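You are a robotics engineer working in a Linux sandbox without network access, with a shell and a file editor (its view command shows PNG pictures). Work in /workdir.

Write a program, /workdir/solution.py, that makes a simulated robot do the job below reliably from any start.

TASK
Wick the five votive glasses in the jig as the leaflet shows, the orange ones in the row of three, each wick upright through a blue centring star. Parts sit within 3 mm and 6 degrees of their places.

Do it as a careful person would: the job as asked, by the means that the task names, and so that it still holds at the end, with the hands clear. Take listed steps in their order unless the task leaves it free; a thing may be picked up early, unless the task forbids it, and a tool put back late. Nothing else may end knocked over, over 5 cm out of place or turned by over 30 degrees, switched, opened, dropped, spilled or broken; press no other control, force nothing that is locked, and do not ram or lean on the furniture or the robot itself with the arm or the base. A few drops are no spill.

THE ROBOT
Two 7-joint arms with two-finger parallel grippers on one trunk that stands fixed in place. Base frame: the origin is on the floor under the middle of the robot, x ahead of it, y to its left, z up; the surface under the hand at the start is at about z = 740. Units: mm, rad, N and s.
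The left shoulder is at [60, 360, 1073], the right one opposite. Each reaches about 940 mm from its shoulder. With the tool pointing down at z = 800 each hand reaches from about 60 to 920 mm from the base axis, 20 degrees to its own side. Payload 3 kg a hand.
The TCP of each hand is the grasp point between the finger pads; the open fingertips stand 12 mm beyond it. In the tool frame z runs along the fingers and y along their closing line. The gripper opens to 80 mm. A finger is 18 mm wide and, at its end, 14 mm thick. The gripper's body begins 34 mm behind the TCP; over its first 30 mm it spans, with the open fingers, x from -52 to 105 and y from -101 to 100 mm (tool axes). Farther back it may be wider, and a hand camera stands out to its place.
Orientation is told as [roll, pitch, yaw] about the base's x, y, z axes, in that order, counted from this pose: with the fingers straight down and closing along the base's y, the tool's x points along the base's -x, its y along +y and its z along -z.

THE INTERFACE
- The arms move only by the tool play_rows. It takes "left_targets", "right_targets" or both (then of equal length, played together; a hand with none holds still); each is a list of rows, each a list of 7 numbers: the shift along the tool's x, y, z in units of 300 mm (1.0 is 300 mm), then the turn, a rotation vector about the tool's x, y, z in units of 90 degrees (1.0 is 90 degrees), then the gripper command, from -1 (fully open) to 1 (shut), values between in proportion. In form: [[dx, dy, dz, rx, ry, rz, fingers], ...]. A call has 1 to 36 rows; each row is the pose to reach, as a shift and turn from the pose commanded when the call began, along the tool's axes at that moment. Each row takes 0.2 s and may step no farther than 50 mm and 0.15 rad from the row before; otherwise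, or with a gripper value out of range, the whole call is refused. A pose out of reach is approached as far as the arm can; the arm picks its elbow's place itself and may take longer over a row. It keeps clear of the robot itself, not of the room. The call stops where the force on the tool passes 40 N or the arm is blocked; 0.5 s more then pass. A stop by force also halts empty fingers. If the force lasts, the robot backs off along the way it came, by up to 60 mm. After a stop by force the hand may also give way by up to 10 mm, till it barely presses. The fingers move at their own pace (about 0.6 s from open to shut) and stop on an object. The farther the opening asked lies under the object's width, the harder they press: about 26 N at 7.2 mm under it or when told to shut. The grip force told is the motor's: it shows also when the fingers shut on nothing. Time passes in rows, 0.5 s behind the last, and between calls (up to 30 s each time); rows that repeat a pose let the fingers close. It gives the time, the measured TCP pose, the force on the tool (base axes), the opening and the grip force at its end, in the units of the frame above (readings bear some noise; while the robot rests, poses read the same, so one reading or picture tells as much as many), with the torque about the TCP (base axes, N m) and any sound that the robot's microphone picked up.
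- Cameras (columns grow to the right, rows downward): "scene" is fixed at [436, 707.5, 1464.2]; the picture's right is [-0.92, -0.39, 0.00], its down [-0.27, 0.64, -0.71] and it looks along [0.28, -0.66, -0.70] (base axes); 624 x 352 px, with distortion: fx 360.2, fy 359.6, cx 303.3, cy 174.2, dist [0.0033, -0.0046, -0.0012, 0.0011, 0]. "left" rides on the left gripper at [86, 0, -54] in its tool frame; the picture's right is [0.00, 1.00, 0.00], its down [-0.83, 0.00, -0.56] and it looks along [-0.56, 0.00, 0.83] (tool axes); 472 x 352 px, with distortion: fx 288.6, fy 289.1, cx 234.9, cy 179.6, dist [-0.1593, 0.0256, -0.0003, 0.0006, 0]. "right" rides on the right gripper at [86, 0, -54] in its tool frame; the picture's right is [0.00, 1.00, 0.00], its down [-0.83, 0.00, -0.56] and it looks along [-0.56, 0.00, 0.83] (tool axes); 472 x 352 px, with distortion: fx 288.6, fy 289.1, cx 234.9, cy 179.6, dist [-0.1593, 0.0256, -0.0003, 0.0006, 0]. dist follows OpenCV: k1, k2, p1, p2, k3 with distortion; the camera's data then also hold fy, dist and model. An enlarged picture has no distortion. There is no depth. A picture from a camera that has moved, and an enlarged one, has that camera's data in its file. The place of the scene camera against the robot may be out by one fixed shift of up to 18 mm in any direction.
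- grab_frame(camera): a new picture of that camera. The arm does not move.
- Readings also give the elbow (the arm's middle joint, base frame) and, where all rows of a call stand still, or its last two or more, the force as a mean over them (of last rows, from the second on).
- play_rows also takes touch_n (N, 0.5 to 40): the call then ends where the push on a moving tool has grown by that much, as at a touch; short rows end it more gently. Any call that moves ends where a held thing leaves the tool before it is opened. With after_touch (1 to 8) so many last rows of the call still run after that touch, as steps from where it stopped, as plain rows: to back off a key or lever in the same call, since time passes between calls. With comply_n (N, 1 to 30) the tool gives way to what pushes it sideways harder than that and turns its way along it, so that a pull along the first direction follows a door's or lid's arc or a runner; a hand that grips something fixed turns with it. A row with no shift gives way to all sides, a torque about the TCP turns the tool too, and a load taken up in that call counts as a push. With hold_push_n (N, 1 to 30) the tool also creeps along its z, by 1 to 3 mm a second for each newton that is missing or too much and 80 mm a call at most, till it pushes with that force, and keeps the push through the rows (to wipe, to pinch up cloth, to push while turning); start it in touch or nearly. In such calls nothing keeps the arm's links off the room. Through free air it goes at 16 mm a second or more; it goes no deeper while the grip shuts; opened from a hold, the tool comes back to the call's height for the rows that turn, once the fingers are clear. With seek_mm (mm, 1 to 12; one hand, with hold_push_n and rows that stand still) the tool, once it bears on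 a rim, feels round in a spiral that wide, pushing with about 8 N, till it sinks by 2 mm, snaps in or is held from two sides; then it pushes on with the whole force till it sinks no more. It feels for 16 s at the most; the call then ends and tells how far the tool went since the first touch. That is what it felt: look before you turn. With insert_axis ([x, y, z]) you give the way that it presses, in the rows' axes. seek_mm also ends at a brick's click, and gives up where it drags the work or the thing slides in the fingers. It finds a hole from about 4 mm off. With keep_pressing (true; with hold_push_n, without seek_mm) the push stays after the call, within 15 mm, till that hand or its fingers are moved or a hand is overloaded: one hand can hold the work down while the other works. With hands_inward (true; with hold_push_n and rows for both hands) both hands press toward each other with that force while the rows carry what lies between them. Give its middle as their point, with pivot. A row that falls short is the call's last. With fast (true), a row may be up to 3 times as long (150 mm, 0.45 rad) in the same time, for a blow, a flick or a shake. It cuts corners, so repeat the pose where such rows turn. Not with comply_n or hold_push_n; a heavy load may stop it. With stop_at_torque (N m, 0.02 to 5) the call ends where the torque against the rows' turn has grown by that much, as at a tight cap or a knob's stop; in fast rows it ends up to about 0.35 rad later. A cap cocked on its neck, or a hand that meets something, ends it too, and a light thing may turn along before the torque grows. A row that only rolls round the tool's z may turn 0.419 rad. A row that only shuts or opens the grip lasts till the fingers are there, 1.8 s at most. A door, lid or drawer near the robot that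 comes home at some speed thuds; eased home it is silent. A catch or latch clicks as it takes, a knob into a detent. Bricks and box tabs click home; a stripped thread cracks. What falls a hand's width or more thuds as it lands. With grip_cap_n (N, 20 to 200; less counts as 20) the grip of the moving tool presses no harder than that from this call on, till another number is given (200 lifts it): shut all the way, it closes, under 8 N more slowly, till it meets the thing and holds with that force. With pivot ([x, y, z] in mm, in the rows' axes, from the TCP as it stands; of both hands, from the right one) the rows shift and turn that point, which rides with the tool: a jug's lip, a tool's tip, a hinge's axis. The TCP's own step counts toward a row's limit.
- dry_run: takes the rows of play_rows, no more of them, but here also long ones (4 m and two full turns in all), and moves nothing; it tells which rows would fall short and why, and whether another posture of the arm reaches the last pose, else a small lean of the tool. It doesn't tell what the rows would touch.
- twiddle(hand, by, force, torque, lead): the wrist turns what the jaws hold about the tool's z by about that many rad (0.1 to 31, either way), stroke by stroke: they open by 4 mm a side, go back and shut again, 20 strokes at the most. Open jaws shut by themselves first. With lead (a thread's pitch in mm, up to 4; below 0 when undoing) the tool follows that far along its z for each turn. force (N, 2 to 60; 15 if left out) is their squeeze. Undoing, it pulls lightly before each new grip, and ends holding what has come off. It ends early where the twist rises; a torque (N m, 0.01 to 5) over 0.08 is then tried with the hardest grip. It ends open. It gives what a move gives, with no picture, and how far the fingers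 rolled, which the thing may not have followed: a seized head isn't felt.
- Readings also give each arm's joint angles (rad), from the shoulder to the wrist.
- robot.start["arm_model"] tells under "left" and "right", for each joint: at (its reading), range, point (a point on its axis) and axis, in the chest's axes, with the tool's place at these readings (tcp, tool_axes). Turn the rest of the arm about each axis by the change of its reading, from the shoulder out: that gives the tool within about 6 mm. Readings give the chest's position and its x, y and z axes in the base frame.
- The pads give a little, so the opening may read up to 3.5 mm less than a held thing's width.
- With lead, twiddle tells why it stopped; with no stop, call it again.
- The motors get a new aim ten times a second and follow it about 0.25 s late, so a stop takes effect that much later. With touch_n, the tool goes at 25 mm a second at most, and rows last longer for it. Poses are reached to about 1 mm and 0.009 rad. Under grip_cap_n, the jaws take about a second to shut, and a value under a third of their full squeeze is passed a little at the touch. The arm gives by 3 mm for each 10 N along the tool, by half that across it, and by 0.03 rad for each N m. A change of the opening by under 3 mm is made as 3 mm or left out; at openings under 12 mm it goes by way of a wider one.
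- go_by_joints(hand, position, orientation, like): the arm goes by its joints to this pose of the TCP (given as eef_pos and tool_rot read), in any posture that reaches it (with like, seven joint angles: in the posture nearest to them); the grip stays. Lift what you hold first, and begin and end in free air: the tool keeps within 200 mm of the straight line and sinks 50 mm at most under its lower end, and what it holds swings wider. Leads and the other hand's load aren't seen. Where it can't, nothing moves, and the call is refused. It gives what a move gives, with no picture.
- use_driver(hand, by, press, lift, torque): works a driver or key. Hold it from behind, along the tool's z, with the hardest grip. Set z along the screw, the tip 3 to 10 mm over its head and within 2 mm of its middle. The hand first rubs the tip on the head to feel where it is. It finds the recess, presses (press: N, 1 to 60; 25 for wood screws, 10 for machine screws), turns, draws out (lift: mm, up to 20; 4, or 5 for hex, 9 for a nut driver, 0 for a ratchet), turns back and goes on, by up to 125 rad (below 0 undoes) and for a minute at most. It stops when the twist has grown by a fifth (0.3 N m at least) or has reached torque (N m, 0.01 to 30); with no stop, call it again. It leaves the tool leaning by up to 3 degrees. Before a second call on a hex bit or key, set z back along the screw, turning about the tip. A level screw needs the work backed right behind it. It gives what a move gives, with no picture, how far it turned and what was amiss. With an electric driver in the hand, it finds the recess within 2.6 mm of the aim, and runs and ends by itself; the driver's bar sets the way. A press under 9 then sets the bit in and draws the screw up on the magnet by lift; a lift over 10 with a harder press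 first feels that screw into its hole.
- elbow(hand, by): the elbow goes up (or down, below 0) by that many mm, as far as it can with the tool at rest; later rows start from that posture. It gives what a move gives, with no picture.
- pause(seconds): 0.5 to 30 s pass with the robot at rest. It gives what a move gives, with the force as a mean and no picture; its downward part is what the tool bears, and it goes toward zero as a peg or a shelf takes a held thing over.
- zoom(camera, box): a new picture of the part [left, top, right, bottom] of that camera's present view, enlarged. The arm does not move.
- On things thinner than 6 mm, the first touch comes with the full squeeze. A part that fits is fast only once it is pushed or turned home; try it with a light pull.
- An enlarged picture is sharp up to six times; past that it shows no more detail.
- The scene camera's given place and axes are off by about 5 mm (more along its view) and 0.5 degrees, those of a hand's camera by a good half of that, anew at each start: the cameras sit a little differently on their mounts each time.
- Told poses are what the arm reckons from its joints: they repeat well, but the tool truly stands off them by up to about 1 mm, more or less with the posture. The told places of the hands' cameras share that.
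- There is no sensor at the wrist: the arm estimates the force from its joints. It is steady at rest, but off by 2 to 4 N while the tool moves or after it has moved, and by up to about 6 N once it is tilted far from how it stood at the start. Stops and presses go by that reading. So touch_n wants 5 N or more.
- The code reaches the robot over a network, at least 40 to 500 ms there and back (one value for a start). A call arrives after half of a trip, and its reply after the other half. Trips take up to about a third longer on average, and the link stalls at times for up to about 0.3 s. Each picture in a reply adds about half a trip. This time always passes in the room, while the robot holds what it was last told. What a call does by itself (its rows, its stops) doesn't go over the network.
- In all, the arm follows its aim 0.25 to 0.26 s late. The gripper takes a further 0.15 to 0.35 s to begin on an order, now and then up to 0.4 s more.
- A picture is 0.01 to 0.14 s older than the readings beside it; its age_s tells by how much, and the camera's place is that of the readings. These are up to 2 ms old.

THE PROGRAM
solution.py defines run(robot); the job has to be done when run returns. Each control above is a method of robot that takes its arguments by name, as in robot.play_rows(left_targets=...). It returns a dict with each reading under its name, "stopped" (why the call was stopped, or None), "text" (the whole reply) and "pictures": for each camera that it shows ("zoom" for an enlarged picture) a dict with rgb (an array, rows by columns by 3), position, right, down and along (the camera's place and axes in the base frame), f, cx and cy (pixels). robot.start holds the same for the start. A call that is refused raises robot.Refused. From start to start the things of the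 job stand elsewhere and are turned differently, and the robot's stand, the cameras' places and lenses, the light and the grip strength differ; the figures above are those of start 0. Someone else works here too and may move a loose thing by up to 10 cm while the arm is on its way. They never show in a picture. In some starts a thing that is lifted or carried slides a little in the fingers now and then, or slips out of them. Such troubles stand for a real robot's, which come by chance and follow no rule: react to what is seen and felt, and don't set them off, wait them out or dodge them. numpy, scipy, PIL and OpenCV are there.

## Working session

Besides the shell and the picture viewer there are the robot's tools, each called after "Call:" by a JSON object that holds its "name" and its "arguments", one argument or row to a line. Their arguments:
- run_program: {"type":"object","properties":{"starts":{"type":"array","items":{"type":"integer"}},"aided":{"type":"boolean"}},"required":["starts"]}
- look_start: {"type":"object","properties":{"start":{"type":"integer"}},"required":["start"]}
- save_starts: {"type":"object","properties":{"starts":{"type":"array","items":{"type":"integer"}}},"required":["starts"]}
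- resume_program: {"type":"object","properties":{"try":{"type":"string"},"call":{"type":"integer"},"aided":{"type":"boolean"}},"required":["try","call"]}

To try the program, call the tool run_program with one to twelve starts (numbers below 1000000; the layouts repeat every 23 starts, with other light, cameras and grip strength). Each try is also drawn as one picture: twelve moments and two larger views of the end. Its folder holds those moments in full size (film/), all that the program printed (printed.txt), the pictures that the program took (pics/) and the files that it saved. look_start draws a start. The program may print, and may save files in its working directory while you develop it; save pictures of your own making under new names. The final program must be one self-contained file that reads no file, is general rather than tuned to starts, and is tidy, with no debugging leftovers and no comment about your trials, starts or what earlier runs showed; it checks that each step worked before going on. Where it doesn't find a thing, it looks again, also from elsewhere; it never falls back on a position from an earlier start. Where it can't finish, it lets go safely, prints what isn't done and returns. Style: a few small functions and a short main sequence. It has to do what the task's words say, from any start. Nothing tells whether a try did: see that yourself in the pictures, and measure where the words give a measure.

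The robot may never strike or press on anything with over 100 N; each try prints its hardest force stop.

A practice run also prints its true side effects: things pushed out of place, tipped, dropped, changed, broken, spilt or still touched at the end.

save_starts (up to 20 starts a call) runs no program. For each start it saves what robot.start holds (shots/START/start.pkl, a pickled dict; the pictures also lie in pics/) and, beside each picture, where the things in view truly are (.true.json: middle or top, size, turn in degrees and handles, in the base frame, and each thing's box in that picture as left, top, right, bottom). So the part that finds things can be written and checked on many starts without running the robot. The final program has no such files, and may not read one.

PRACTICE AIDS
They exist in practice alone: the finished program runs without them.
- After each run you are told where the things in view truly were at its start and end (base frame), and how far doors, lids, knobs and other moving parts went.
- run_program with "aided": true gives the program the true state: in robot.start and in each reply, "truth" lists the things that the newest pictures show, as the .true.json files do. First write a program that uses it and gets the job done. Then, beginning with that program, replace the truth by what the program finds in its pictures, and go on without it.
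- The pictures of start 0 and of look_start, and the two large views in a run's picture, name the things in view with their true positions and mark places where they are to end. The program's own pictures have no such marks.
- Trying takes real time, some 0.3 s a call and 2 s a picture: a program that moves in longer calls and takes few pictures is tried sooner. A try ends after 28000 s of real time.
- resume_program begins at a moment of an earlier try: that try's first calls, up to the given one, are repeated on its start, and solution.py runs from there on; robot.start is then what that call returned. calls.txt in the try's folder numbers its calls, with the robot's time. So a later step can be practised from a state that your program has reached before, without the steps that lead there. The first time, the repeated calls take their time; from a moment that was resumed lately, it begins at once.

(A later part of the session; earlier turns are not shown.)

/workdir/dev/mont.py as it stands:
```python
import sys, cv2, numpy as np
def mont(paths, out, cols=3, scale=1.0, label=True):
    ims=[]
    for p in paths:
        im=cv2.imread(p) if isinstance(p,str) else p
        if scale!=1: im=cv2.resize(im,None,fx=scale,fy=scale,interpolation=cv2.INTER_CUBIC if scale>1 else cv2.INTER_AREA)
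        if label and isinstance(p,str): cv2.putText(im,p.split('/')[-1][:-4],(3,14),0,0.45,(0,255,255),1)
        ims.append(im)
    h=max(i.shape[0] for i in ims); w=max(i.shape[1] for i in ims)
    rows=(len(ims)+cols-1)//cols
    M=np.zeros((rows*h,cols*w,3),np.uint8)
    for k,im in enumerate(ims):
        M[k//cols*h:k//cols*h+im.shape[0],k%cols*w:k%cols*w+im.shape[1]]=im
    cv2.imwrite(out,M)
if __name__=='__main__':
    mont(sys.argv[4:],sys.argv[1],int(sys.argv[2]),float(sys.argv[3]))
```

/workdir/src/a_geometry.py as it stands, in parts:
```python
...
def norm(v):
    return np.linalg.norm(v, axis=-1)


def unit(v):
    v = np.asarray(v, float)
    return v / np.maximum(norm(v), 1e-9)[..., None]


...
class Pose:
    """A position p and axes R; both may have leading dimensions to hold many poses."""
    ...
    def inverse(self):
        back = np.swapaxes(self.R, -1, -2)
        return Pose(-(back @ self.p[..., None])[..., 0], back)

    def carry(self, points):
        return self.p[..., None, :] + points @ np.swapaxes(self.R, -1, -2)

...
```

View /workdir/pics/m.png

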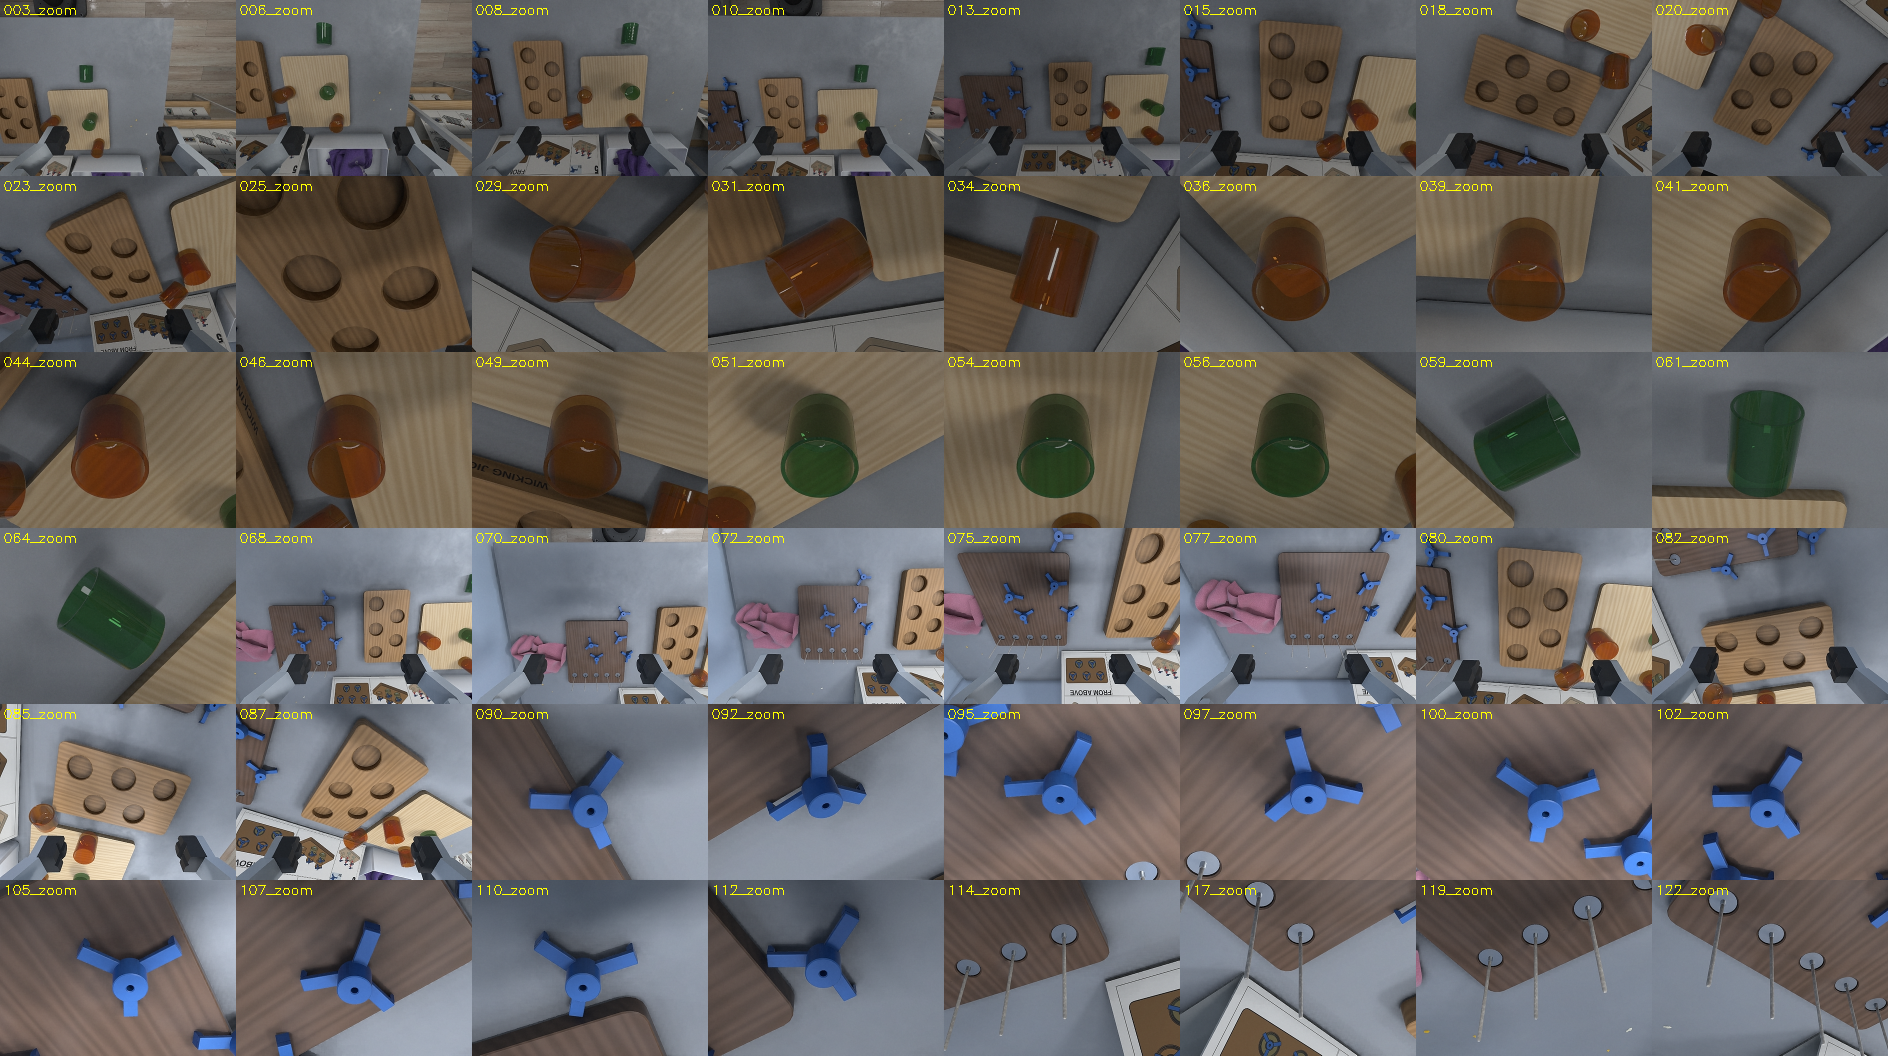

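Call:
{"name": "run_program", "arguments": {
  "starts": [1,3,6,7,9,12,15,18],
  "aided": true
}}

```text
start 1: the program ran to its end; ended at 155 s after 100 calls; force stops 0; side effects: none; picture: runs/007_start1/film.png
truly, at the start (base frame, mm): wicking jig middle [656.0, 122.0, 755.0], turned -7.0 degrees; votive glass middle [808.0, 323.0, 784.0], turned 8.0 degrees; votive wick middle [808.0, -83.0, 792.0], turned 90.0 degrees; wick centring star middle [745.0, -43.0, 761.0], turned -115.0 degrees; votive glass middle [739.0, 451.0, 784.0], turned -166.0 degrees; votive wick middle [808.0, -129.0, 792.0], turned 90.0 degrees; wick centring star middle [653.0, -88.0, 764.0], turned 87.0 degrees; votive glass middle [654.0, 299.0, 784.0], turned -106.0 degrees; votive wick middle [808.0, -175.0, 792.0], turned 90.0 degrees; wick centring star middle [705.0, -220.0, 765.0], turned 168.0 degrees; votive glass middle [657.0, 545.0, 777.0], turned 134.0 degrees; votive wick middle [808.0, -221.0, 792.0], turned 90.0 degrees; wick centring star middle [526.0, -48.0, 750.0], turned -1.0 degrees; votive glass middle [636.0, 428.0, 784.0], turned -115.0 degrees; votive wick middle [808.0, -267.0, 792.0], turned 90.0 degrees; wick centring star middle [634.0, -215.0, 764.0], turned -90.0 degrees
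truly, at the end (base frame, mm): wicking jig middle [656.0, 122.0, 755.0], turned -7.0 degrees; votive glass middle [808.0, 323.0, 784.0], turned 8.0 degrees; votive wick middle [808.0, -83.0, 792.0], turned 90.0 degrees; wick centring star middle [745.0, -43.0, 761.0], turned -115.0 degrees; votive glass middle [739.0, 451.0, 784.0], turned -166.0 degrees; votive wick middle [808.0, -129.0, 792.0], turned 90.0 degrees; wick centring star middle [653.0, -88.0, 764.0], turned 87.0 degrees; votive glass middle [654.0, 299.0, 784.0], turned -106.0 degrees; votive wick middle [808.0, -175.0, 792.0], turned 90.0 degrees; wick centring star middle [705.0, -220.0, 765.0], turned 168.0 degrees; votive glass middle [657.0, 545.0, 777.0], turned 134.0 degrees; votive wick middle [808.0, -221.0, 792.0], turned 90.0 degrees; wick centring star middle [526.0, -48.0, 750.0], turned -1.0 degrees; votive glass middle [636.0, 428.0, 784.0], turned -115.0 degrees; votive wick middle [808.0, -267.0, 792.0], turned 90.0 degrees; wick centring star middle [634.0, -215.0, 764.0], turned -90.0 degrees

start 3: the program ran to its end; ended at 156 s after 101 calls; force stops 0; side effects: none; picture: runs/007_start3/film.png
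truly, at the start (base frame, mm): wicking jig middle [662.0, 83.0, 755.0], turned 1.0 degrees; votive glass middle [690.0, 305.0, 784.0], turned -36.0 degrees; votive wick middle [758.0, -83.0, 792.0], turned 90.0 degrees; wick centring star middle [674.0, -100.0, 764.0], turned -90.0 degrees; votive glass middle [622.0, 584.0, 765.0], turned 5.0 degrees; votive wick middle [758.0, -129.0, 792.0], turned 90.0 degrees; wick centring star middle [674.0, -175.0, 765.0], turned -90.0 degrees; votive glass middle [608.0, 225.0, 765.0], turned -174.0 degrees; votive wick middle [758.0, -175.0, 792.0], turned 90.0 degrees; wick centring star middle [674.0, -250.0, 764.0], turned -90.0 degrees; votive glass middle [603.0, 446.0, 784.0], turned -24.0 degrees; votive wick middle [758.0, -221.0, 792.0], turned 90.0 degrees; wick centring star middle [584.0, -135.0, 764.0], turned -90.0 degrees; votive glass middle [496.0, 428.0, 777.0], turned -8.0 degrees; votive wick middle [758.0, -267.0, 792.0], turned 90.0 degrees; wick centring star middle [593.0, -231.0, 764.0], turned -136.0 degrees
truly, at the end (base frame, mm): wicking jig middle [662.0, 83.0, 755.0], turned 1.0 degrees; votive glass middle [690.0, 305.0, 784.0], turned -36.0 degrees; votive wick middle [758.0, -83.0, 792.0], turned 90.0 degrees; wick centring star middle [674.0, -100.0, 764.0], turned -90.0 degrees; votive glass middle [622.0, 584.0, 765.0], turned 5.0 degrees; votive wick middle [758.0, -129.0, 792.0], turned 90.0 degrees; wick centring star middle [674.0, -175.0, 765.0], turned -90.0 degrees; votive glass middle [608.0, 225.0, 765.0], turned -174.0 degrees; votive wick middle [758.0, -175.0, 792.0], turned 90.0 degrees; wick centring star middle [674.0, -250.0, 764.0], turned -90.0 degrees; votive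 glass middle [603.0, 446.0, 784.0], turned -24.0 degrees; votive wick middle [758.0, -221.0, 792.0], turned 90.0 degrees; wick centring star middle [584.0, -135.0, 764.0], turned -90.0 degrees; votive glass middle [496.0, 428.0, 777.0], turned -8.0 degrees; votive wick middle [758.0, -267.0, 792.0], turned 90.0 degrees; wick centring star middle [593.0, -231.0, 764.0], turned -136.0 degrees

start 6: the program ran to its end; ended at 161 s after 100 calls; force stops 0; side effects: none; picture: runs/007_start6/film.png
truly, at the start (base frame, mm): wicking jig middle [698.0, 136.0, 755.0], turned 9.0 degrees; votive glass middle [802.0, 329.0, 784.0], turned -139.0 degrees; votive wick middle [807.0, -68.0, 792.0], turned 90.0 degrees; wick centring star middle [745.0, -64.0, 765.0], turned -179.0 degrees; votive glass middle [832.0, 450.0, 784.0], turned -159.0 degrees; votive wick middle [807.0, -114.0, 792.0], turned 90.0 degrees; wick centring star middle [687.0, -161.0, 765.0], turned 180.0 degrees; votive glass middle [714.0, 333.0, 784.0], turned 25.0 degrees; votive wick middle [807.0, -160.0, 792.0], turned 90.0 degrees; wick centring star middle [723.0, -235.0, 764.0], turned -90.0 degrees; votive glass middle [677.0, 591.0, 765.0], turned 177.0 degrees; votive wick middle [807.0, -206.0, 792.0], turned 90.0 degrees; wick centring star middle [554.0, -40.0, 755.0], turned 70.0 degrees; votive glass middle [506.0, 327.0, 765.0], turned 95.0 degrees; votive wick middle [807.0, -252.0, 792.0], turned 90.0 degrees; wick centring star middle [630.0, -235.0, 764.0], turned -111.0 degrees
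truly, at the end (base frame, mm): wicking jig middle [698.0, 136.0, 755.0], turned 9.0 degrees; votive glass middle [802.0, 329.0, 784.0], turned -139.0 degrees; votive wick middle [807.0, -68.0, 792.0], turned 90.0 degrees; wick centring star middle [745.0, -64.0, 765.0], turned -179.0 degrees; votive glass middle [832.0, 450.0, 784.0], turned -159.0 degrees; votive wick middle [807.0, -114.0, 792.0], turned 90.0 degrees; wick centring star middle [687.0, -161.0, 765.0], turned 180.0 degrees; votive glass middle [714.0, 333.0, 784.0], turned 25.0 degrees; votive wick middle [807.0, -160.0, 792.0], turned 90.0 degrees; wick centring star middle [723.0, -235.0, 764.0], turned -90.0 degrees; votive glass middle [677.0, 591.0, 765.0], turned 177.0 degrees; votive wick middle [807.0, -206.0, 792.0], turned 90.0 degrees; wick centring star middle [554.0, -40.0, 755.0], turned 70.0 degrees; votive glass middle [506.0, 327.0, 765.0], turned 95.0 degrees; votive wick middle [807.0, -252.0, 792.0], turned 90.0 degrees; wick centring star middle [630.0, -235.0, 764.0], turned -111.0 degrees

start 7: the program ran to its end; ended at 173 s after 100 calls; force stops 0; side effects: none; picture: runs/007_start7/film.png
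truly, at the start (base frame, mm): wicking jig middle [678.0, 115.0, 755.0], turned -90.0 degrees; votive glass middle [825.0, 503.0, 784.0], turned 92.0 degrees; votive wick middle [808.0, -83.0, 792.0], turned 90.0 degrees; wick centring star middle [739.0, -100.0, 764.0], turned -66.0 degrees; votive glass middle [787.0, 362.0, 784.0], turned 37.0 degrees; votive wick middle [808.0, -129.0, 792.0], turned 90.0 degrees; wick centring star middle [724.0, -175.0, 765.0], turned -90.0 degrees; votive glass middle [709.0, 298.0, 784.0], turned -84.0 degrees; votive wick middle [808.0, -175.0, 792.0], turned 90.0 degrees; wick centring star middle [724.0, -250.0, 764.0], turned -90.0 degrees; votive glass middle [750.0, 552.0, 777.0], turned -106.0 degrees; votive wick middle [808.0, -221.0, 792.0], turned 90.0 degrees; wick centring star middle [623.0, -79.0, 763.0], turned 111.0 degrees; votive glass middle [496.0, 346.0, 765.0], turned -90.0 degrees; votive wick middle [808.0, -267.0, 792.0], turned 90.0 degrees; wick centring star middle [555.0, -72.0, 755.0], turned 29.0 degrees
truly, at the end (base frame, mm): wicking jig middle [678.0, 115.0, 755.0], turned -90.0 degrees; votive glass middle [825.0, 503.0, 784.0], turned 92.0 degrees; votive wick middle [808.0, -83.0, 792.0], turned 90.0 degrees; wick centring star middle [739.0, -100.0, 764.0], turned -66.0 degrees; votive glass middle [787.0, 362.0, 784.0], turned 37.0 degrees; votive wick middle [808.0, -129.0, 792.0], turned 90.0 degrees; wick centring star middle [724.0, -175.0, 765.0], turned -90.0 degrees; votive glass middle [709.0, 298.0, 784.0], turned -84.0 degrees; votive wick middle [808.0, -175.0, 792.0], turned 90.0 degrees; wick centring star middle [724.0, -250.0, 764.0], turned -90.0 degrees;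 votive glass middle [750.0, 552.0, 777.0], turned -106.0 degrees; votive wick middle [808.0, -221.0, 792.0], turned 90.0 degrees; wick centring star middle [623.0, -79.0, 763.0], turned 111.0 degrees; votive glass middle [496.0, 346.0, 765.0], turned -90.0 degrees; votive wick middle [808.0, -267.0, 792.0], turned 90.0 degrees; wick centring star middle [555.0, -72.0, 755.0], turned 29.0 degrees

start 9: the program ran to its end; ended at 150 s after 99 calls; force stops 0; side effects: none; picture: runs/007_start9/film.png
truly, at the start (base frame, mm): wicking jig middle [628.0, 15.0, 755.0], turned -90.0 degrees; votive glass middle [775.0, 236.0, 784.0], turned -177.0 degrees; votive wick middle [758.0, -183.0, 792.0], turned 90.0 degrees; wick centring star middle [698.0, -241.0, 764.0], turned -60.0 degrees; votive glass middle [702.0, 403.0, 784.0], turned -111.0 degrees; votive wick middle [758.0, -229.0, 792.0], turned 90.0 degrees; wick centring star middle [810.0, -311.0, 755.0], turned -159.0 degrees; votive glass middle [676.0, 216.0, 784.0], turned 52.0 degrees; votive wick middle [758.0, -275.0, 792.0], turned 90.0 degrees; wick centring star middle [687.0, -327.0, 764.0], turned 50.0 degrees; votive glass middle [705.0, 327.0, 784.0], turned 101.0 degrees; votive wick middle [758.0, -321.0, 792.0], turned 90.0 degrees; wick centring star middle [563.0, -296.0, 764.0], turned 81.0 degrees; votive glass middle [569.0, 263.0, 784.0], turned 23.0 degrees; votive wick middle [758.0, -367.0, 792.0], turned 90.0 degrees; wick centring star middle [467.0, -174.0, 750.0], turned 20.0 degrees
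truly, at the end (base frame, mm): wicking jig middle [628.0, 15.0, 755.0], turned -90.0 degrees; votive glass middle [775.0, 236.0, 784.0], turned -177.0 degrees; votive wick middle [758.0, -183.0, 792.0], turned 90.0 degrees; wick centring star middle [698.0, -241.0, 764.0], turned -60.0 degrees; votive glass middle [702.0, 403.0, 784.0], turned -111.0 degrees; votive wick middle [758.0, -229.0, 792.0], turned 90.0 degrees; wick centring star middle [810.0, -311.0, 755.0], turned -159.0 degrees; votive glass middle [676.0, 216.0, 784.0], turned 52.0 degrees; votive wick middle [758.0, -275.0, 792.0], turned 90.0 degrees; wick centring star middle [687.0, -327.0, 764.0], turned 50.0 degrees; votive glass middle [705.0, 327.0, 784.0], turned 101.0 degrees; votive wick middle [758.0, -321.0, 792.0], turned 90.0 degrees; wick centring star middle [563.0, -296.0, 764.0], turned 81.0 degrees; votive glass middle [569.0, 263.0, 784.0], turned 23.0 degrees; votive wick middle [758.0, -367.0, 792.0], turned 90.0 degrees; wick centring star middle [467.0, -174.0, 750.0], turned 20.0 degrees

start 12: the program ran to its end; ended at 152 s after 99 calls; force stops 0; side effects: none; picture: runs/007_start12/film.png
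truly, at the start (base frame, mm): wicking jig middle [628.0, 65.0, 755.0], turned -90.0 degrees; votive glass middle [766.0, 280.0, 784.0], turned -174.0 degrees; votive wick middle [758.0, -133.0, 792.0], turned 90.0 degrees; wick centring star middle [696.0, -138.0, 765.0], turned 143.0 degrees; votive glass middle [700.0, 495.0, 777.0], turned -139.0 degrees; votive wick middle [758.0, -179.0, 792.0], turned 90.0 degrees; wick centring star middle [687.0, -226.0, 765.0], turned 78.0 degrees; votive glass middle [680.0, 333.0, 784.0], turned 151.0 degrees; votive wick middle [758.0, -225.0, 792.0], turned 90.0 degrees; wick centring star middle [695.0, -306.0, 765.0], turned -1.0 degrees; votive glass middle [759.0, 366.0, 784.0], turned 114.0 degrees; votive wick middle [758.0, -271.0, 792.0], turned 90.0 degrees; wick centring star middle [463.0, -98.0, 750.0], turned 153.0 degrees; votive glass middle [443.0, 277.0, 765.0], turned -91.0 degrees; votive wick middle [758.0, -317.0, 792.0], turned 90.0 degrees; wick centring star middle [584.0, -265.0, 764.0], turned -90.0 degrees
truly, at the end (base frame, mm): wicking jig middle [628.0, 65.0, 755.0], turned -90.0 degrees; votive glass middle [766.0, 280.0, 784.0], turned -174.0 degrees; votive wick middle [758.0, -133.0, 792.0], turned 90.0 degrees; wick centring star middle [696.0, -138.0, 765.0], turned 143.0 degrees; votive glass middle [700.0, 495.0, 777.0], turned -139.0 degrees; votive wick middle [758.0, -179.0, 792.0], turned 90.0 degrees; wick centring star middle [687.0, -226.0, 765.0], turned 78.0 degrees; votive glass middle [680.0, 333.0, 784.0], turned 151.0 degrees; votive wick middle [758.0, -225.0, 792.0], turned 90.0 degrees; wick centring star middle [695.0, -306.0, 765.0], turned -1.0 degrees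; votive glass middle [759.0, 366.0, 784.0], turned 114.0 degrees; votive wick middle [758.0, -271.0, 792.0], turned 90.0 degrees; wick centring star middle [463.0, -98.0, 750.0], turned 153.0 degrees; votive glass middle [443.0, 277.0, 765.0], turned -91.0 degrees; votive wick middle [758.0, -317.0, 792.0], turned 90.0 degrees; wick centring star middle [584.0, -265.0, 764.0], turned -90.0 degrees

start 15: the program ran to its end; ended at 190 s after 100 calls; force stops 0; side effects: none; picture: runs/007_start15/film.png
truly, at the start (base frame, mm): wicking jig middle [628.0, 115.0, 755.0], turned -90.0 degrees; votive glass middle [745.0, 221.0, 765.0], turned -1.0 degrees; votive wick middle [758.0, -83.0, 792.0], turned 90.0 degrees; wick centring star middle [625.0, -64.0, 760.0], turned -178.0 degrees; votive glass middle [699.0, 500.0, 784.0], turned 107.0 degrees; votive wick middle [758.0, -129.0, 792.0], turned 90.0 degrees; wick centring star middle [673.0, -175.0, 765.0], turned -90.0 degrees; votive glass middle [681.0, 334.0, 784.0], turned -21.0 degrees; votive wick middle [758.0, -175.0, 792.0], turned 90.0 degrees; wick centring star middle [674.0, -250.0, 764.0], turned -90.0 degrees; votive glass middle [760.0, 389.0, 784.0], turned -178.0 degrees; votive wick middle [758.0, -221.0, 792.0], turned 90.0 degrees; wick centring star middle [583.0, -135.0, 764.0], turned -90.0 degrees; votive glass middle [532.0, 381.0, 784.0], turned 152.0 degrees; votive wick middle [758.0, -267.0, 792.0], turned 90.0 degrees; wick centring star middle [584.0, -215.0, 764.0], turned -90.0 degrees
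truly, at the end (base frame, mm): wicking jig middle [628.0, 115.0, 755.0], turned -90.0 degrees; votive glass middle [745.0, 221.0, 765.0], turned -1.0 degrees; votive wick middle [758.0, -83.0, 792.0], turned 90.0 degrees; wick centring star middle [625.0, -64.0, 760.0], turned -178.0 degrees; votive glass middle [699.0, 500.0, 784.0], turned 107.0 degrees; votive wick middle [758.0, -129.0, 792.0], turned 90.0 degrees; wick centring star middle [673.0, -175.0, 765.0], turned -90.0 degrees; votive glass middle [681.0, 334.0, 784.0], turned -21.0 degrees; votive wick middle [758.0, -175.0, 792.0], turned 90.0 degrees; wick centring star middle [674.0, -250.0, 764.0], turned -90.0 degrees; votive glass middle [760.0, 389.0, 784.0], turned -178.0 degrees; votive wick middle [758.0, -221.0, 792.0], turned 90.0 degrees; wick centring star middle [583.0, -135.0, 764.0], turned -90.0 degrees; votive glass middle [532.0, 381.0, 784.0], turned 152.0 degrees; votive wick middle [758.0, -267.0, 792.0], turned 90.0 degrees; wick centring star middle [584.0, -215.0, 764.0], turned -90.0 degrees

start 18: the program ran to its end; ended at 159 s after 99 calls; force stops 0; side effects: none; picture: runs/007_start18/film.png
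truly, at the start (base frame, mm): wicking jig middle [726.0, 116.0, 755.0], turned -77.0 degrees; votive glass middle [819.0, 384.0, 784.0], turned -96.0 degrees; votive wick middle [808.0, -83.0, 792.0], turned 90.0 degrees; wick centring star middle [734.0, -86.0, 764.0], turned -52.0 degrees; votive glass middle [699.0, 376.0, 784.0], turned -104.0 degrees; votive wick middle [808.0, -129.0, 792.0], turned 90.0 degrees; wick centring star middle [723.0, -175.0, 765.0], turned -90.0 degrees; votive glass middle [803.0, 548.0, 777.0], turned 73.0 degrees; votive wick middle [808.0, -175.0, 792.0], turned 90.0 degrees; wick centring star middle [724.0, -250.0, 764.0], turned -90.0 degrees; votive glass middle [682.0, 546.0, 777.0], turned 170.0 degrees; votive wick middle [808.0, -221.0, 792.0], turned 90.0 degrees; wick centring star middle [617.0, -90.0, 764.0], turned -140.0 degrees; votive glass middle [614.0, 431.0, 784.0], turned -90.0 degrees; votive wick middle [808.0, -267.0, 792.0], turned 90.0 degrees; wick centring star middle [634.0, -215.0, 764.0], turned -90.0 degrees
truly, at the end (base frame, mm): wicking jig middle [726.0, 116.0, 755.0], turned -77.0 degrees; votive glass middle [819.0, 384.0, 784.0], turned -96.0 degrees; votive wick middle [808.0, -83.0, 792.0], turned 90.0 degrees; wick centring star middle [734.0, -86.0, 764.0], turned -52.0 degrees; votive glass middle [699.0, 376.0, 784.0], turned -104.0 degrees; votive wick middle [808.0, -129.0, 792.0], turned 90.0 degrees; wick centring star middle [723.0, -175.0, 765.0], turned -90.0 degrees; votive glass middle [803.0, 548.0, 777.0], turned 73.0 degrees; votive wick middle [808.0, -175.0, 792.0], turned 90.0 degrees; wick centring star middle [724.0, -250.0, 764.0], turned -90.0 degrees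; votive glass middle [682.0, 546.0, 777.0], turned 170.0 degrees; votive wick middle [808.0, -221.0, 792.0], turned 90.0 degrees; wick centring star middle [617.0, -90.0, 764.0], turned -140.0 degrees; votive glass middle [614.0, 431.0, 784.0], turned -90.0 degrees; votive wick middle [808.0, -267.0, 792.0], turned 90.0 degrees; wick centring star middle [634.0, -215.0, 764.0], turned -90.0 degrees
```

```bash
cd /workdir; mkdir -p data; for d in runs/006_* runs/007_*; do s=${d##*start}; cp $d/data.pkl data/$s.pkl; done; ls data; du -sh runs; df -h . | tail -1; python3 - <<'EOF'
import pickle, numpy as np
from scipy.spatial.transform import Rotation as Rot
for s in (0,7,9):
    D=pickle.load(open(f'data/{s}.pkl','rb'))
    for side in ('left','right'):
        V=[v for v in D['views'] if v['side']==side]
        t=np.array([v['R'].T@(v['pic']['position']-v['p']) for v in V])
        r=np.array([Rot.from_matrix(v['R'].T@np.c_[v['pic']['right'],v['pic']['down'],v['pic']['along']]).as_matrix() for v in V])
        m=Rot.from_matrix(r).mean()
        print(s,side,t.mean(0).round(2),t.std(0).round(2),(m.inv()*Rot.from_matrix(r)).as_rotvec().std(0).round(4), m.as_matrix()[:,2].round(4))
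    v=D['views'][0]; print(v['box'],{k:x for k,x in v['pic'].items() if k!='rgb'},v['pic']['rgb'].shape)
    print({t['name'] for t in D['truth']})
EOF
```

```text
0.pkl
1.pkl
12.pkl
15.pkl
18.pkl
3.pkl
4.pkl
6.pkl
7.pkl
9.pkl
441M	runs
/dev/vda        252G  2.1G   80G   3% /
0 left [ 86.3   -0.27 -54.72] [0.31 0.28 0.28] [0.0009 0.0009 0.0011] [-5.630e-01 -2.000e-04  8.265e-01]
0 right [ 86.38  -0.09 -53.86] [0.32 0.34 0.16] [0.001  0.001  0.0008] [-5.629e-01 -5.000e-04  8.265e-01]
[0, 0, 472, 352] {'position': array([ 497.7,  500.2, 1201.5]), 'right': array([ 0.0026,  1.    , -0.0027]), 'down': array([ 0.9697, -0.0019,  0.2442]), 'along': array([ 0.2442, -0.0033, -0.9697]), 'f': 234.0, 'cx': 235.3, 'cy': 179.0, 'age_s': 0.1} (351, 472, 3)
{'wicking jig', 'votive wick', 'votive glass', 'wick centring star'}
7 left [ 87.91   0.   -53.44] [0.29 0.26 0.28] [0.0012 0.0015 0.0012] [-5.628e-01 -8.000e-04  8.266e-01]
7 right [ 8.600e+01 -5.000e-02 -5.392e+01] [0.3  0.28 0.19] [0.0013 0.0014 0.0012] [-0.5623 -0.001   0.8269]
[0, 0, 472, 352] {'position': array([ 496.1,  499.5, 1200.6]), 'right': array([0.0017, 1.    , 0.0023]), 'down': array([ 0.969 , -0.0023,  0.2468]), 'along': array([ 0.2468,  0.0018, -0.969 ]), 'f': 234.0, 'cx': 235.3, 'cy': 179.0, 'age_s': 0.051} (351, 472, 3)
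{'wicking jig', 'votive wick', 'votive glass', 'wick centring star'}
9 left [ 86.22  -0.22 -54.79] [0.23 0.26 0.21] [0.0008 0.0008 0.0007] [-5.626e-01  1.000e-04  8.268e-01]
9 right [ 86.25  -0.22 -53.87] [0.25 0.18 0.2 ] [0.0007 0.0007 0.0006] [-5.627e-01  1.000e-04  8.267e-01]
[0, 0, 472, 352] {'position': array([ 497.1,  499.9, 1201.3]), 'right': array([-5.e-04,  1.e+00, -4.e-04]), 'down': array([9.695e-01, 6.000e-04, 2.452e-01]), 'along': array([ 2.452e-01, -3.000e-04, -9.695e-01]), 'f': 234.0, 'cx': 235.3, 'cy': 179.0, 'age_s': 0.023} (351, 472, 3)
{'wicking jig', 'votive wick', 'votive glass', 'wick centring star'}
```

```bash
cd /workdir; cat > dev/lib0.py <<'EOF'
import pickle, sys
sys.path.insert(0,'/workdir/src'); sys.path.insert(0,'/workdir/dev')
from a_geometry import *
from mont import mont
np.set_printoptions(precision=2, suppress=True, linewidth=170)
STARTS=(0,1,3,4,6,7,9,12,15,18)
def load(s): return pickle.load(open(f'/workdir/data/{s}.pkl','rb'))
def cam(v):
    p=v['pic']; return Pose(np.array(p['position']), Rotation.from_matrix(np.c_[p['right'],p['down'],p['along']]).as_matrix())
def proj(v,P,c=None):
    q=(c or cam(v)).inverse().carry(np.atleast_2d(P)); p=v['pic']
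    return q[...,:2]/q[...,2:]*p['f']+[p['cx'],p['cy']]
def ortho(v,z,x0=300,x1=1200,y0=-650,y1=750,res=1.5):
    X,Y=np.meshgrid(np.arange(x1,x0,-res),np.arange(y1,y0,-res),indexing='ij')
    uv=proj(v,np.stack([X,Y,0*X+z],-1)).astype(np.float32)
    return cv2.remap(v['pic']['rgb'],uv[...,0],uv[...,1],cv2.INTER_LINEAR)
EOF
python3 - <<'EOF'
import sys; sys.path.insert(0,'dev')
from lib0 import *
# leaflet / bin triangulation by SIFT
for s in STARTS:
    D=load(s); V=[v for v in D['views'] if v['tag'] in('survey','jig')]
    sift=cv2.SIFT_create(contrastThreshold=0.02)
    F=[sift.detectAndCompute(cv2.resize(cv2.cvtColor(v['pic']['rgb'],cv2.COLOR_RGB2GRAY),None,fx=2,fy=2,interpolation=cv2.INTER_CUBIC),None) for v in V]
    pts=[]
    for i,j in itertools.combinations(range(len(V)),2):
        if norm(cam(V[i]).p-cam(V[j]).p)<80: continue
        for m,n in cv2.BFMatcher().knnMatch(F[i][1],F[j][1],k=2):
            if m.distance>0.7*n.distance: continue
            rays=[]
            for v,k in ((V[i],F[i][0][m.queryIdx]),(V[j],F[j][0][m.trainIdx])):
                p=v['pic']; u=(np.array(k.pt)-.5)/2
                rays.append((cam(v).p,unit(cam(v).R@[(u[0]-p['cx'])/p['f'],(u[1]-p['cy'])/p['f'],1])))
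            (a,da),(b,db)=rays
            if abs(da@db)>0.985: continue
            t=np.linalg.lstsq(np.c_[da,-db],b-a,rcond=None)[0]
            if norm(a+t[0]*da-b-t[1]*db)<2.5 and t.min()>150: pts.append(a+t[0]*da)
    pts=np.array(pts); xw=[t['centre'] for t in D['truth'] if t['name']=='votive wick'][0]
    q=pts[(pts[:,0]>xw[0]+50)&(pts[:,2]>760)&(pts[:,1]<xw[1]+400)&(pts[:,1]>xw[1]-50)&(pts[:,0]<1200)]
    r=optimize.least_squares(lambda c:q[:,0]-c[0]-c[1]*(q[:,2]-740)-c[2]*(q[:,1]-100),[900,.5,0],loss='cauchy',f_scale=2)
    ok=abs(r.fun)<4
    print(s,xw,len(q),ok.sum(),'foot x',r.x, 'rel',(r.x[0]-xw[0]).round(), 'y',q[ok,1].min().round(),q[ok,1].max().round(),'z',q[ok,2].max().round())
ims=[]
for s in (0,9,6,18):
    D=load(s); V=[v for v in D['views'] if v['tag']=='survey']
    o=[ortho(v,745) for v in V]
    im=o[1].copy(); im[:,270:]=o[2][:,270:]; im[:,520:]=o[7][:,520:]; im[470:,:520]=o[3][470:,:520]; im[470:,520:]=o[6][470:,520:]
    im=np.ascontiguousarray(im[...,::-1])
    for x in range(400,1200,100): cv2.putText(im,str(x),(0,int((1200-x)/1.5)),0,.4,(0,255,255)); im[int((1200-x)/1.5),::6]=(0,255,255)
    for y in range(-600,750,100): cv2.putText(im,str(y),(int((750-y)/1.5),12),0,.4,(0,255,255)); im[::6,int((750-y)/1.5)]=(0,255,255)
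    ims.append(im)
mont(ims,'pics/m.png',2)
EOF
```

```text
0 [858.0, -133.0, 792.0] 497 287 foot x [929.84   0.56  -0.01] rel 72.0 y -106.0 265.0 z 865.0
1 [808.0, -83.0, 792.0] 718 411 foot x [887.92   0.53   0.01] rel 80.0 y -104.0 301.0 z 893.0
3 [758.0, -83.0, 792.0] 1213 681 foot x [829.08   0.54  -0.05] rel 71.0 y -89.0 311.0 z 905.0
4 [758.0, -83.0, 792.0] 1004 627 foot x [831.31   0.56  -0.  ] rel 73.0 y -68.0 311.0 z 913.0
6 [807.0, -68.0, 792.0] 1048 582 foot x [874.19   0.58  -0.02] rel 67.0 y -118.0 255.0 z 897.0
7 [808.0, -83.0, 792.0] 636 299 foot x [868.07   0.55   0.  ] rel 60.0 y -83.0 305.0 z 868.0
9 [758.0, -183.0, 792.0] 1441 866 foot x [833.72   0.56  -0.02] rel 76.0 y -212.0 196.0 z 909.0
12 [758.0, -133.0, 792.0] 849 484 foot x [808.5    0.58  -0.04] rel 51.0 y -151.0 236.0 z 914.0
15 [758.0, -83.0, 792.0] 684 418 foot x [824.35   0.58   0.03] rel 66.0 y -132.0 267.0 z 913.0
18 [808.0, -83.0, 792.0] 772 592 foot x [867.14   0.56   0.02] rel 59.0 y -69.0 316.0 z 879.0
```

View /workdir/pics/m.png

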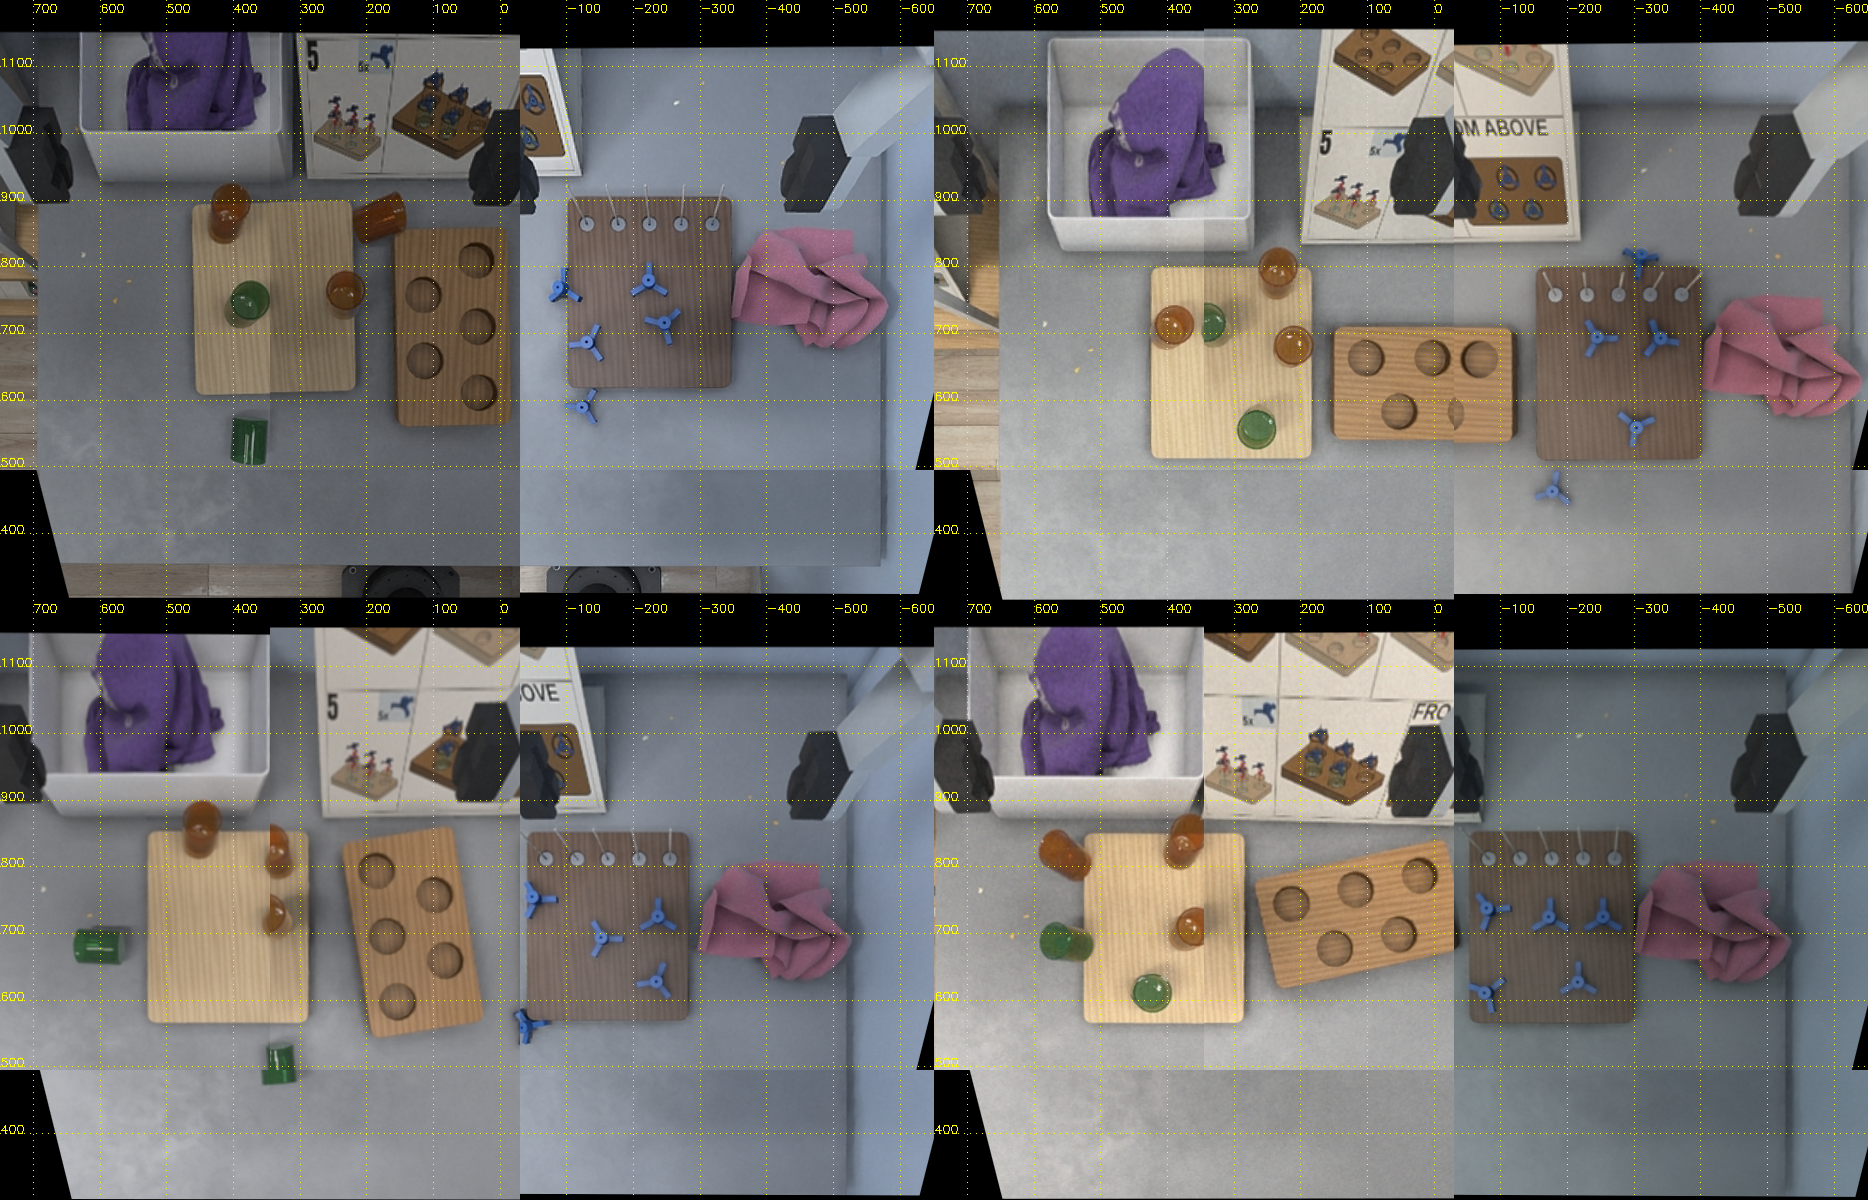

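```bash
cd /workdir; python3 - <<'EOF'
import sys; sys.path.insert(0,'dev')
from lib0 import *
def wb(V):
    px=np.concatenate([v['pic']['rgb'][20:200].reshape(-1,3) for v in V]).astype(float)+1
    c=np.log(px[:,[0,2]]/px[:,[1]])
    m=np.median(c,0)
    for _ in range(5): m=np.median(c[norm(c-m)<0.12],0)
    return np.exp([-m[0],0,-m[1]])
ims=[]
for s in STARTS:
    D=load(s)
    for side in ('left','right'):
        V=[v for v in D['views'] if v['side']==side]; g=wb([v for v in V if v['tag']=='survey'])
        def col(P,tag='survey',r=2):
            out=[]
            for v in V:
                if v['tag']!=tag: continue
                u=proj(v,np.array(P,float))[0].round().astype(int)
                if 3<u[0]<468 and 3<u[1]<235: out.append(v['pic']['rgb'][u[1]-r:u[1]+r+1,u[0]-r:u[0]+r+1].reshape(-1,3).mean(0)*g)
            if not out: return '   -   '
            c=np.median(out,0); return f'{np.log(c[0]/c[1]):5.2f},{np.log(c[2]/c[1]):5.2f},{c[1]:3.0f}'
        T=D['truth']; jig=[t['centre'] for t in T if t['name']=='wicking jig'][0]; w=np.mean([t['centre'] for t in T if t['name']=='votive wick'],0)
        st=[t['centre'] for t in T if 'star' in t['name']]; gl=[t['centre'] for t in T if 'glass' in t['name']]
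        print(s,side[0],g.round(2)[[0,2]],'tab',col([420,0,740]),'jig',col([jig[0],jig[1],770]),'dark',col([w[0]-215,w[1]-90,754]), *(['light',col([w[0]-200,w[1]+500,754]),'gl',col(gl[0]),'|',col(gl[4])] if side=='left' else ['star',col(np.add(st[1],[5,0,10]),r=0),'pink',col([w[0]-80,w[1]-230,760])]))
        if s in (0,6,18):
            for v in ([V[2],V[6],V[10],V[15],V[20]] if side=='left' else [V[2]]):
                im=cv2.GaussianBlur(v['pic']['rgb']*g,(0,0),1)+2; t=im.sum(2)
                a=(im[...,0]-im[...,2])/t; b=(2*im[...,1]-im[...,0]-im[...,2])/t
                ims.append(cv2.applyColorMap(np.clip(a*280+60,0,255).astype(np.uint8),cv2.COLORMAP_TURBO))
mont(ims,'pics/m.png',6,0.65)
EOF
```

```text
0 l [1.04 0.95] tab -0.00, 0.01, 91 jig  0.28,-0.39, 86 dark  0.24,-0.18, 42 light  0.15,-0.25,126 gl    -    | -0.38,-0.38, 67
0 r [1.07 0.91] tab  0.00,-0.01,146 jig  0.28,-0.38,147 dark  0.21,-0.12, 77 star -0.35, 0.42,104 pink  0.44, 0.12,106
1 l [1.04 1.  ] tab -0.00,-0.00,169 jig  0.27,-0.35,147 dark  0.21,-0.16, 96 light  0.13,-0.25,194 gl  0.44,-0.65,103 | -0.28,-0.43,116
1 r [1.03 0.98] tab  0.00,-0.01,180 jig  0.26,-0.36,157 dark  0.16,-0.12, 99 star -0.40, 0.38,137 pink  0.44, 0.12,110
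3 l [0.99 0.99] tab  0.00, 0.01,181 jig  0.25,-0.35,164 dark  0.21,-0.15, 95 light  0.08,-0.19,227 gl  0.42,-0.56,111 | -0.27,-0.49,102
3 r [0.97 0.99] tab  0.01,-0.01,176 jig  0.26,-0.36,156 dark  0.16,-0.12, 88 star  0.00,-0.08,103 pink  0.40, 0.13, 90
4 l [1.04 0.99] tab  0.00, 0.00,163 jig  0.27,-0.36,152 dark  0.22,-0.15, 79 light  0.11,-0.23,204 gl  0.39,-0.58,103 | -0.34,-0.41,106
4 r [1.02 0.96] tab  0.01,-0.01,159 jig  0.27,-0.36,137 dark  0.16,-0.11, 76 star -0.39, 0.40,106 pink  0.44, 0.13, 68
6 l [1.01 0.97] tab -0.00, 0.01,135 jig  0.25,-0.37,119 dark  0.23,-0.14, 64 light  0.15,-0.24,164 gl  0.37,-0.46, 90 | -0.52,-0.47, 84
6 r [1.05 0.93] tab  0.01,-0.01,154 jig  0.28,-0.37,136 dark  0.16,-0.12, 92 star -0.34, 0.37,117 pink  0.46, 0.12, 92
7 l [0.98 1.02] tab -0.01, 0.01,151 jig  0.25,-0.34,116 dark  0.22,-0.17, 82 light  0.12,-0.24,182 gl  0.44,-0.52, 77 | -0.48,-0.46, 88
7 r [1. 1.] tab  0.00,-0.00,141 jig  0.27,-0.38,130 dark  0.16,-0.13, 78 star -0.03, 0.27, 67 pink  0.45, 0.13, 84
9 l [1.01 1.  ] tab -0.01, 0.01,153 jig  0.26,-0.36,131 dark  0.20,-0.14, 74 light  0.14,-0.24,166 gl  0.40,-0.47, 99 | -0.25,-0.39,118
9 r [0.82 1.16] tab -0.19, 0.14,161 jig  0.07,-0.20,133 dark  0.02,-0.02, 78 star -0.47, 0.47, 96 pink  0.26, 0.26,101
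12 l [0.99 0.97] tab -0.02, 0.02,150 jig  0.26,-0.35,116 dark  0.20,-0.15, 76 light  0.13,-0.23,183 gl  0.37,-0.55, 82 | -0.50,-0.47, 88
12 r [0.85 1.1 ] tab -0.19, 0.14,119 jig  0.08,-0.23, 88 dark  0.03,-0.01, 54 star -0.51, 0.49, 75 pink  0.24, 0.28, 55
15 l [1.   0.99] tab -0.00, 0.01,165 jig  0.27,-0.37,126 dark  0.22,-0.15, 87 light  0.13,-0.22,193 gl  0.57,-0.50, 77 | -0.25,-0.41,130
15 r [1.08 0.95] tab  0.01,-0.00,164 jig  0.26,-0.37,144 dark  0.19,-0.15, 82 star -0.17, 0.33, 93 pink  0.44, 0.14, 91
18 l [0.99 1.01] tab -0.01, 0.01,154 jig  0.26,-0.38,139 dark  0.21,-0.16, 87 light  0.14,-0.24,200 gl  0.35,-0.41,117 | -0.23,-0.38,120
18 r [1.09 0.97] tab  0.01,-0.00,134 jig  0.28,-0.39,118 dark  0.16,-0.12, 74 star -0.29, 0.34, 79 pink  0.46, 0.13, 80
```

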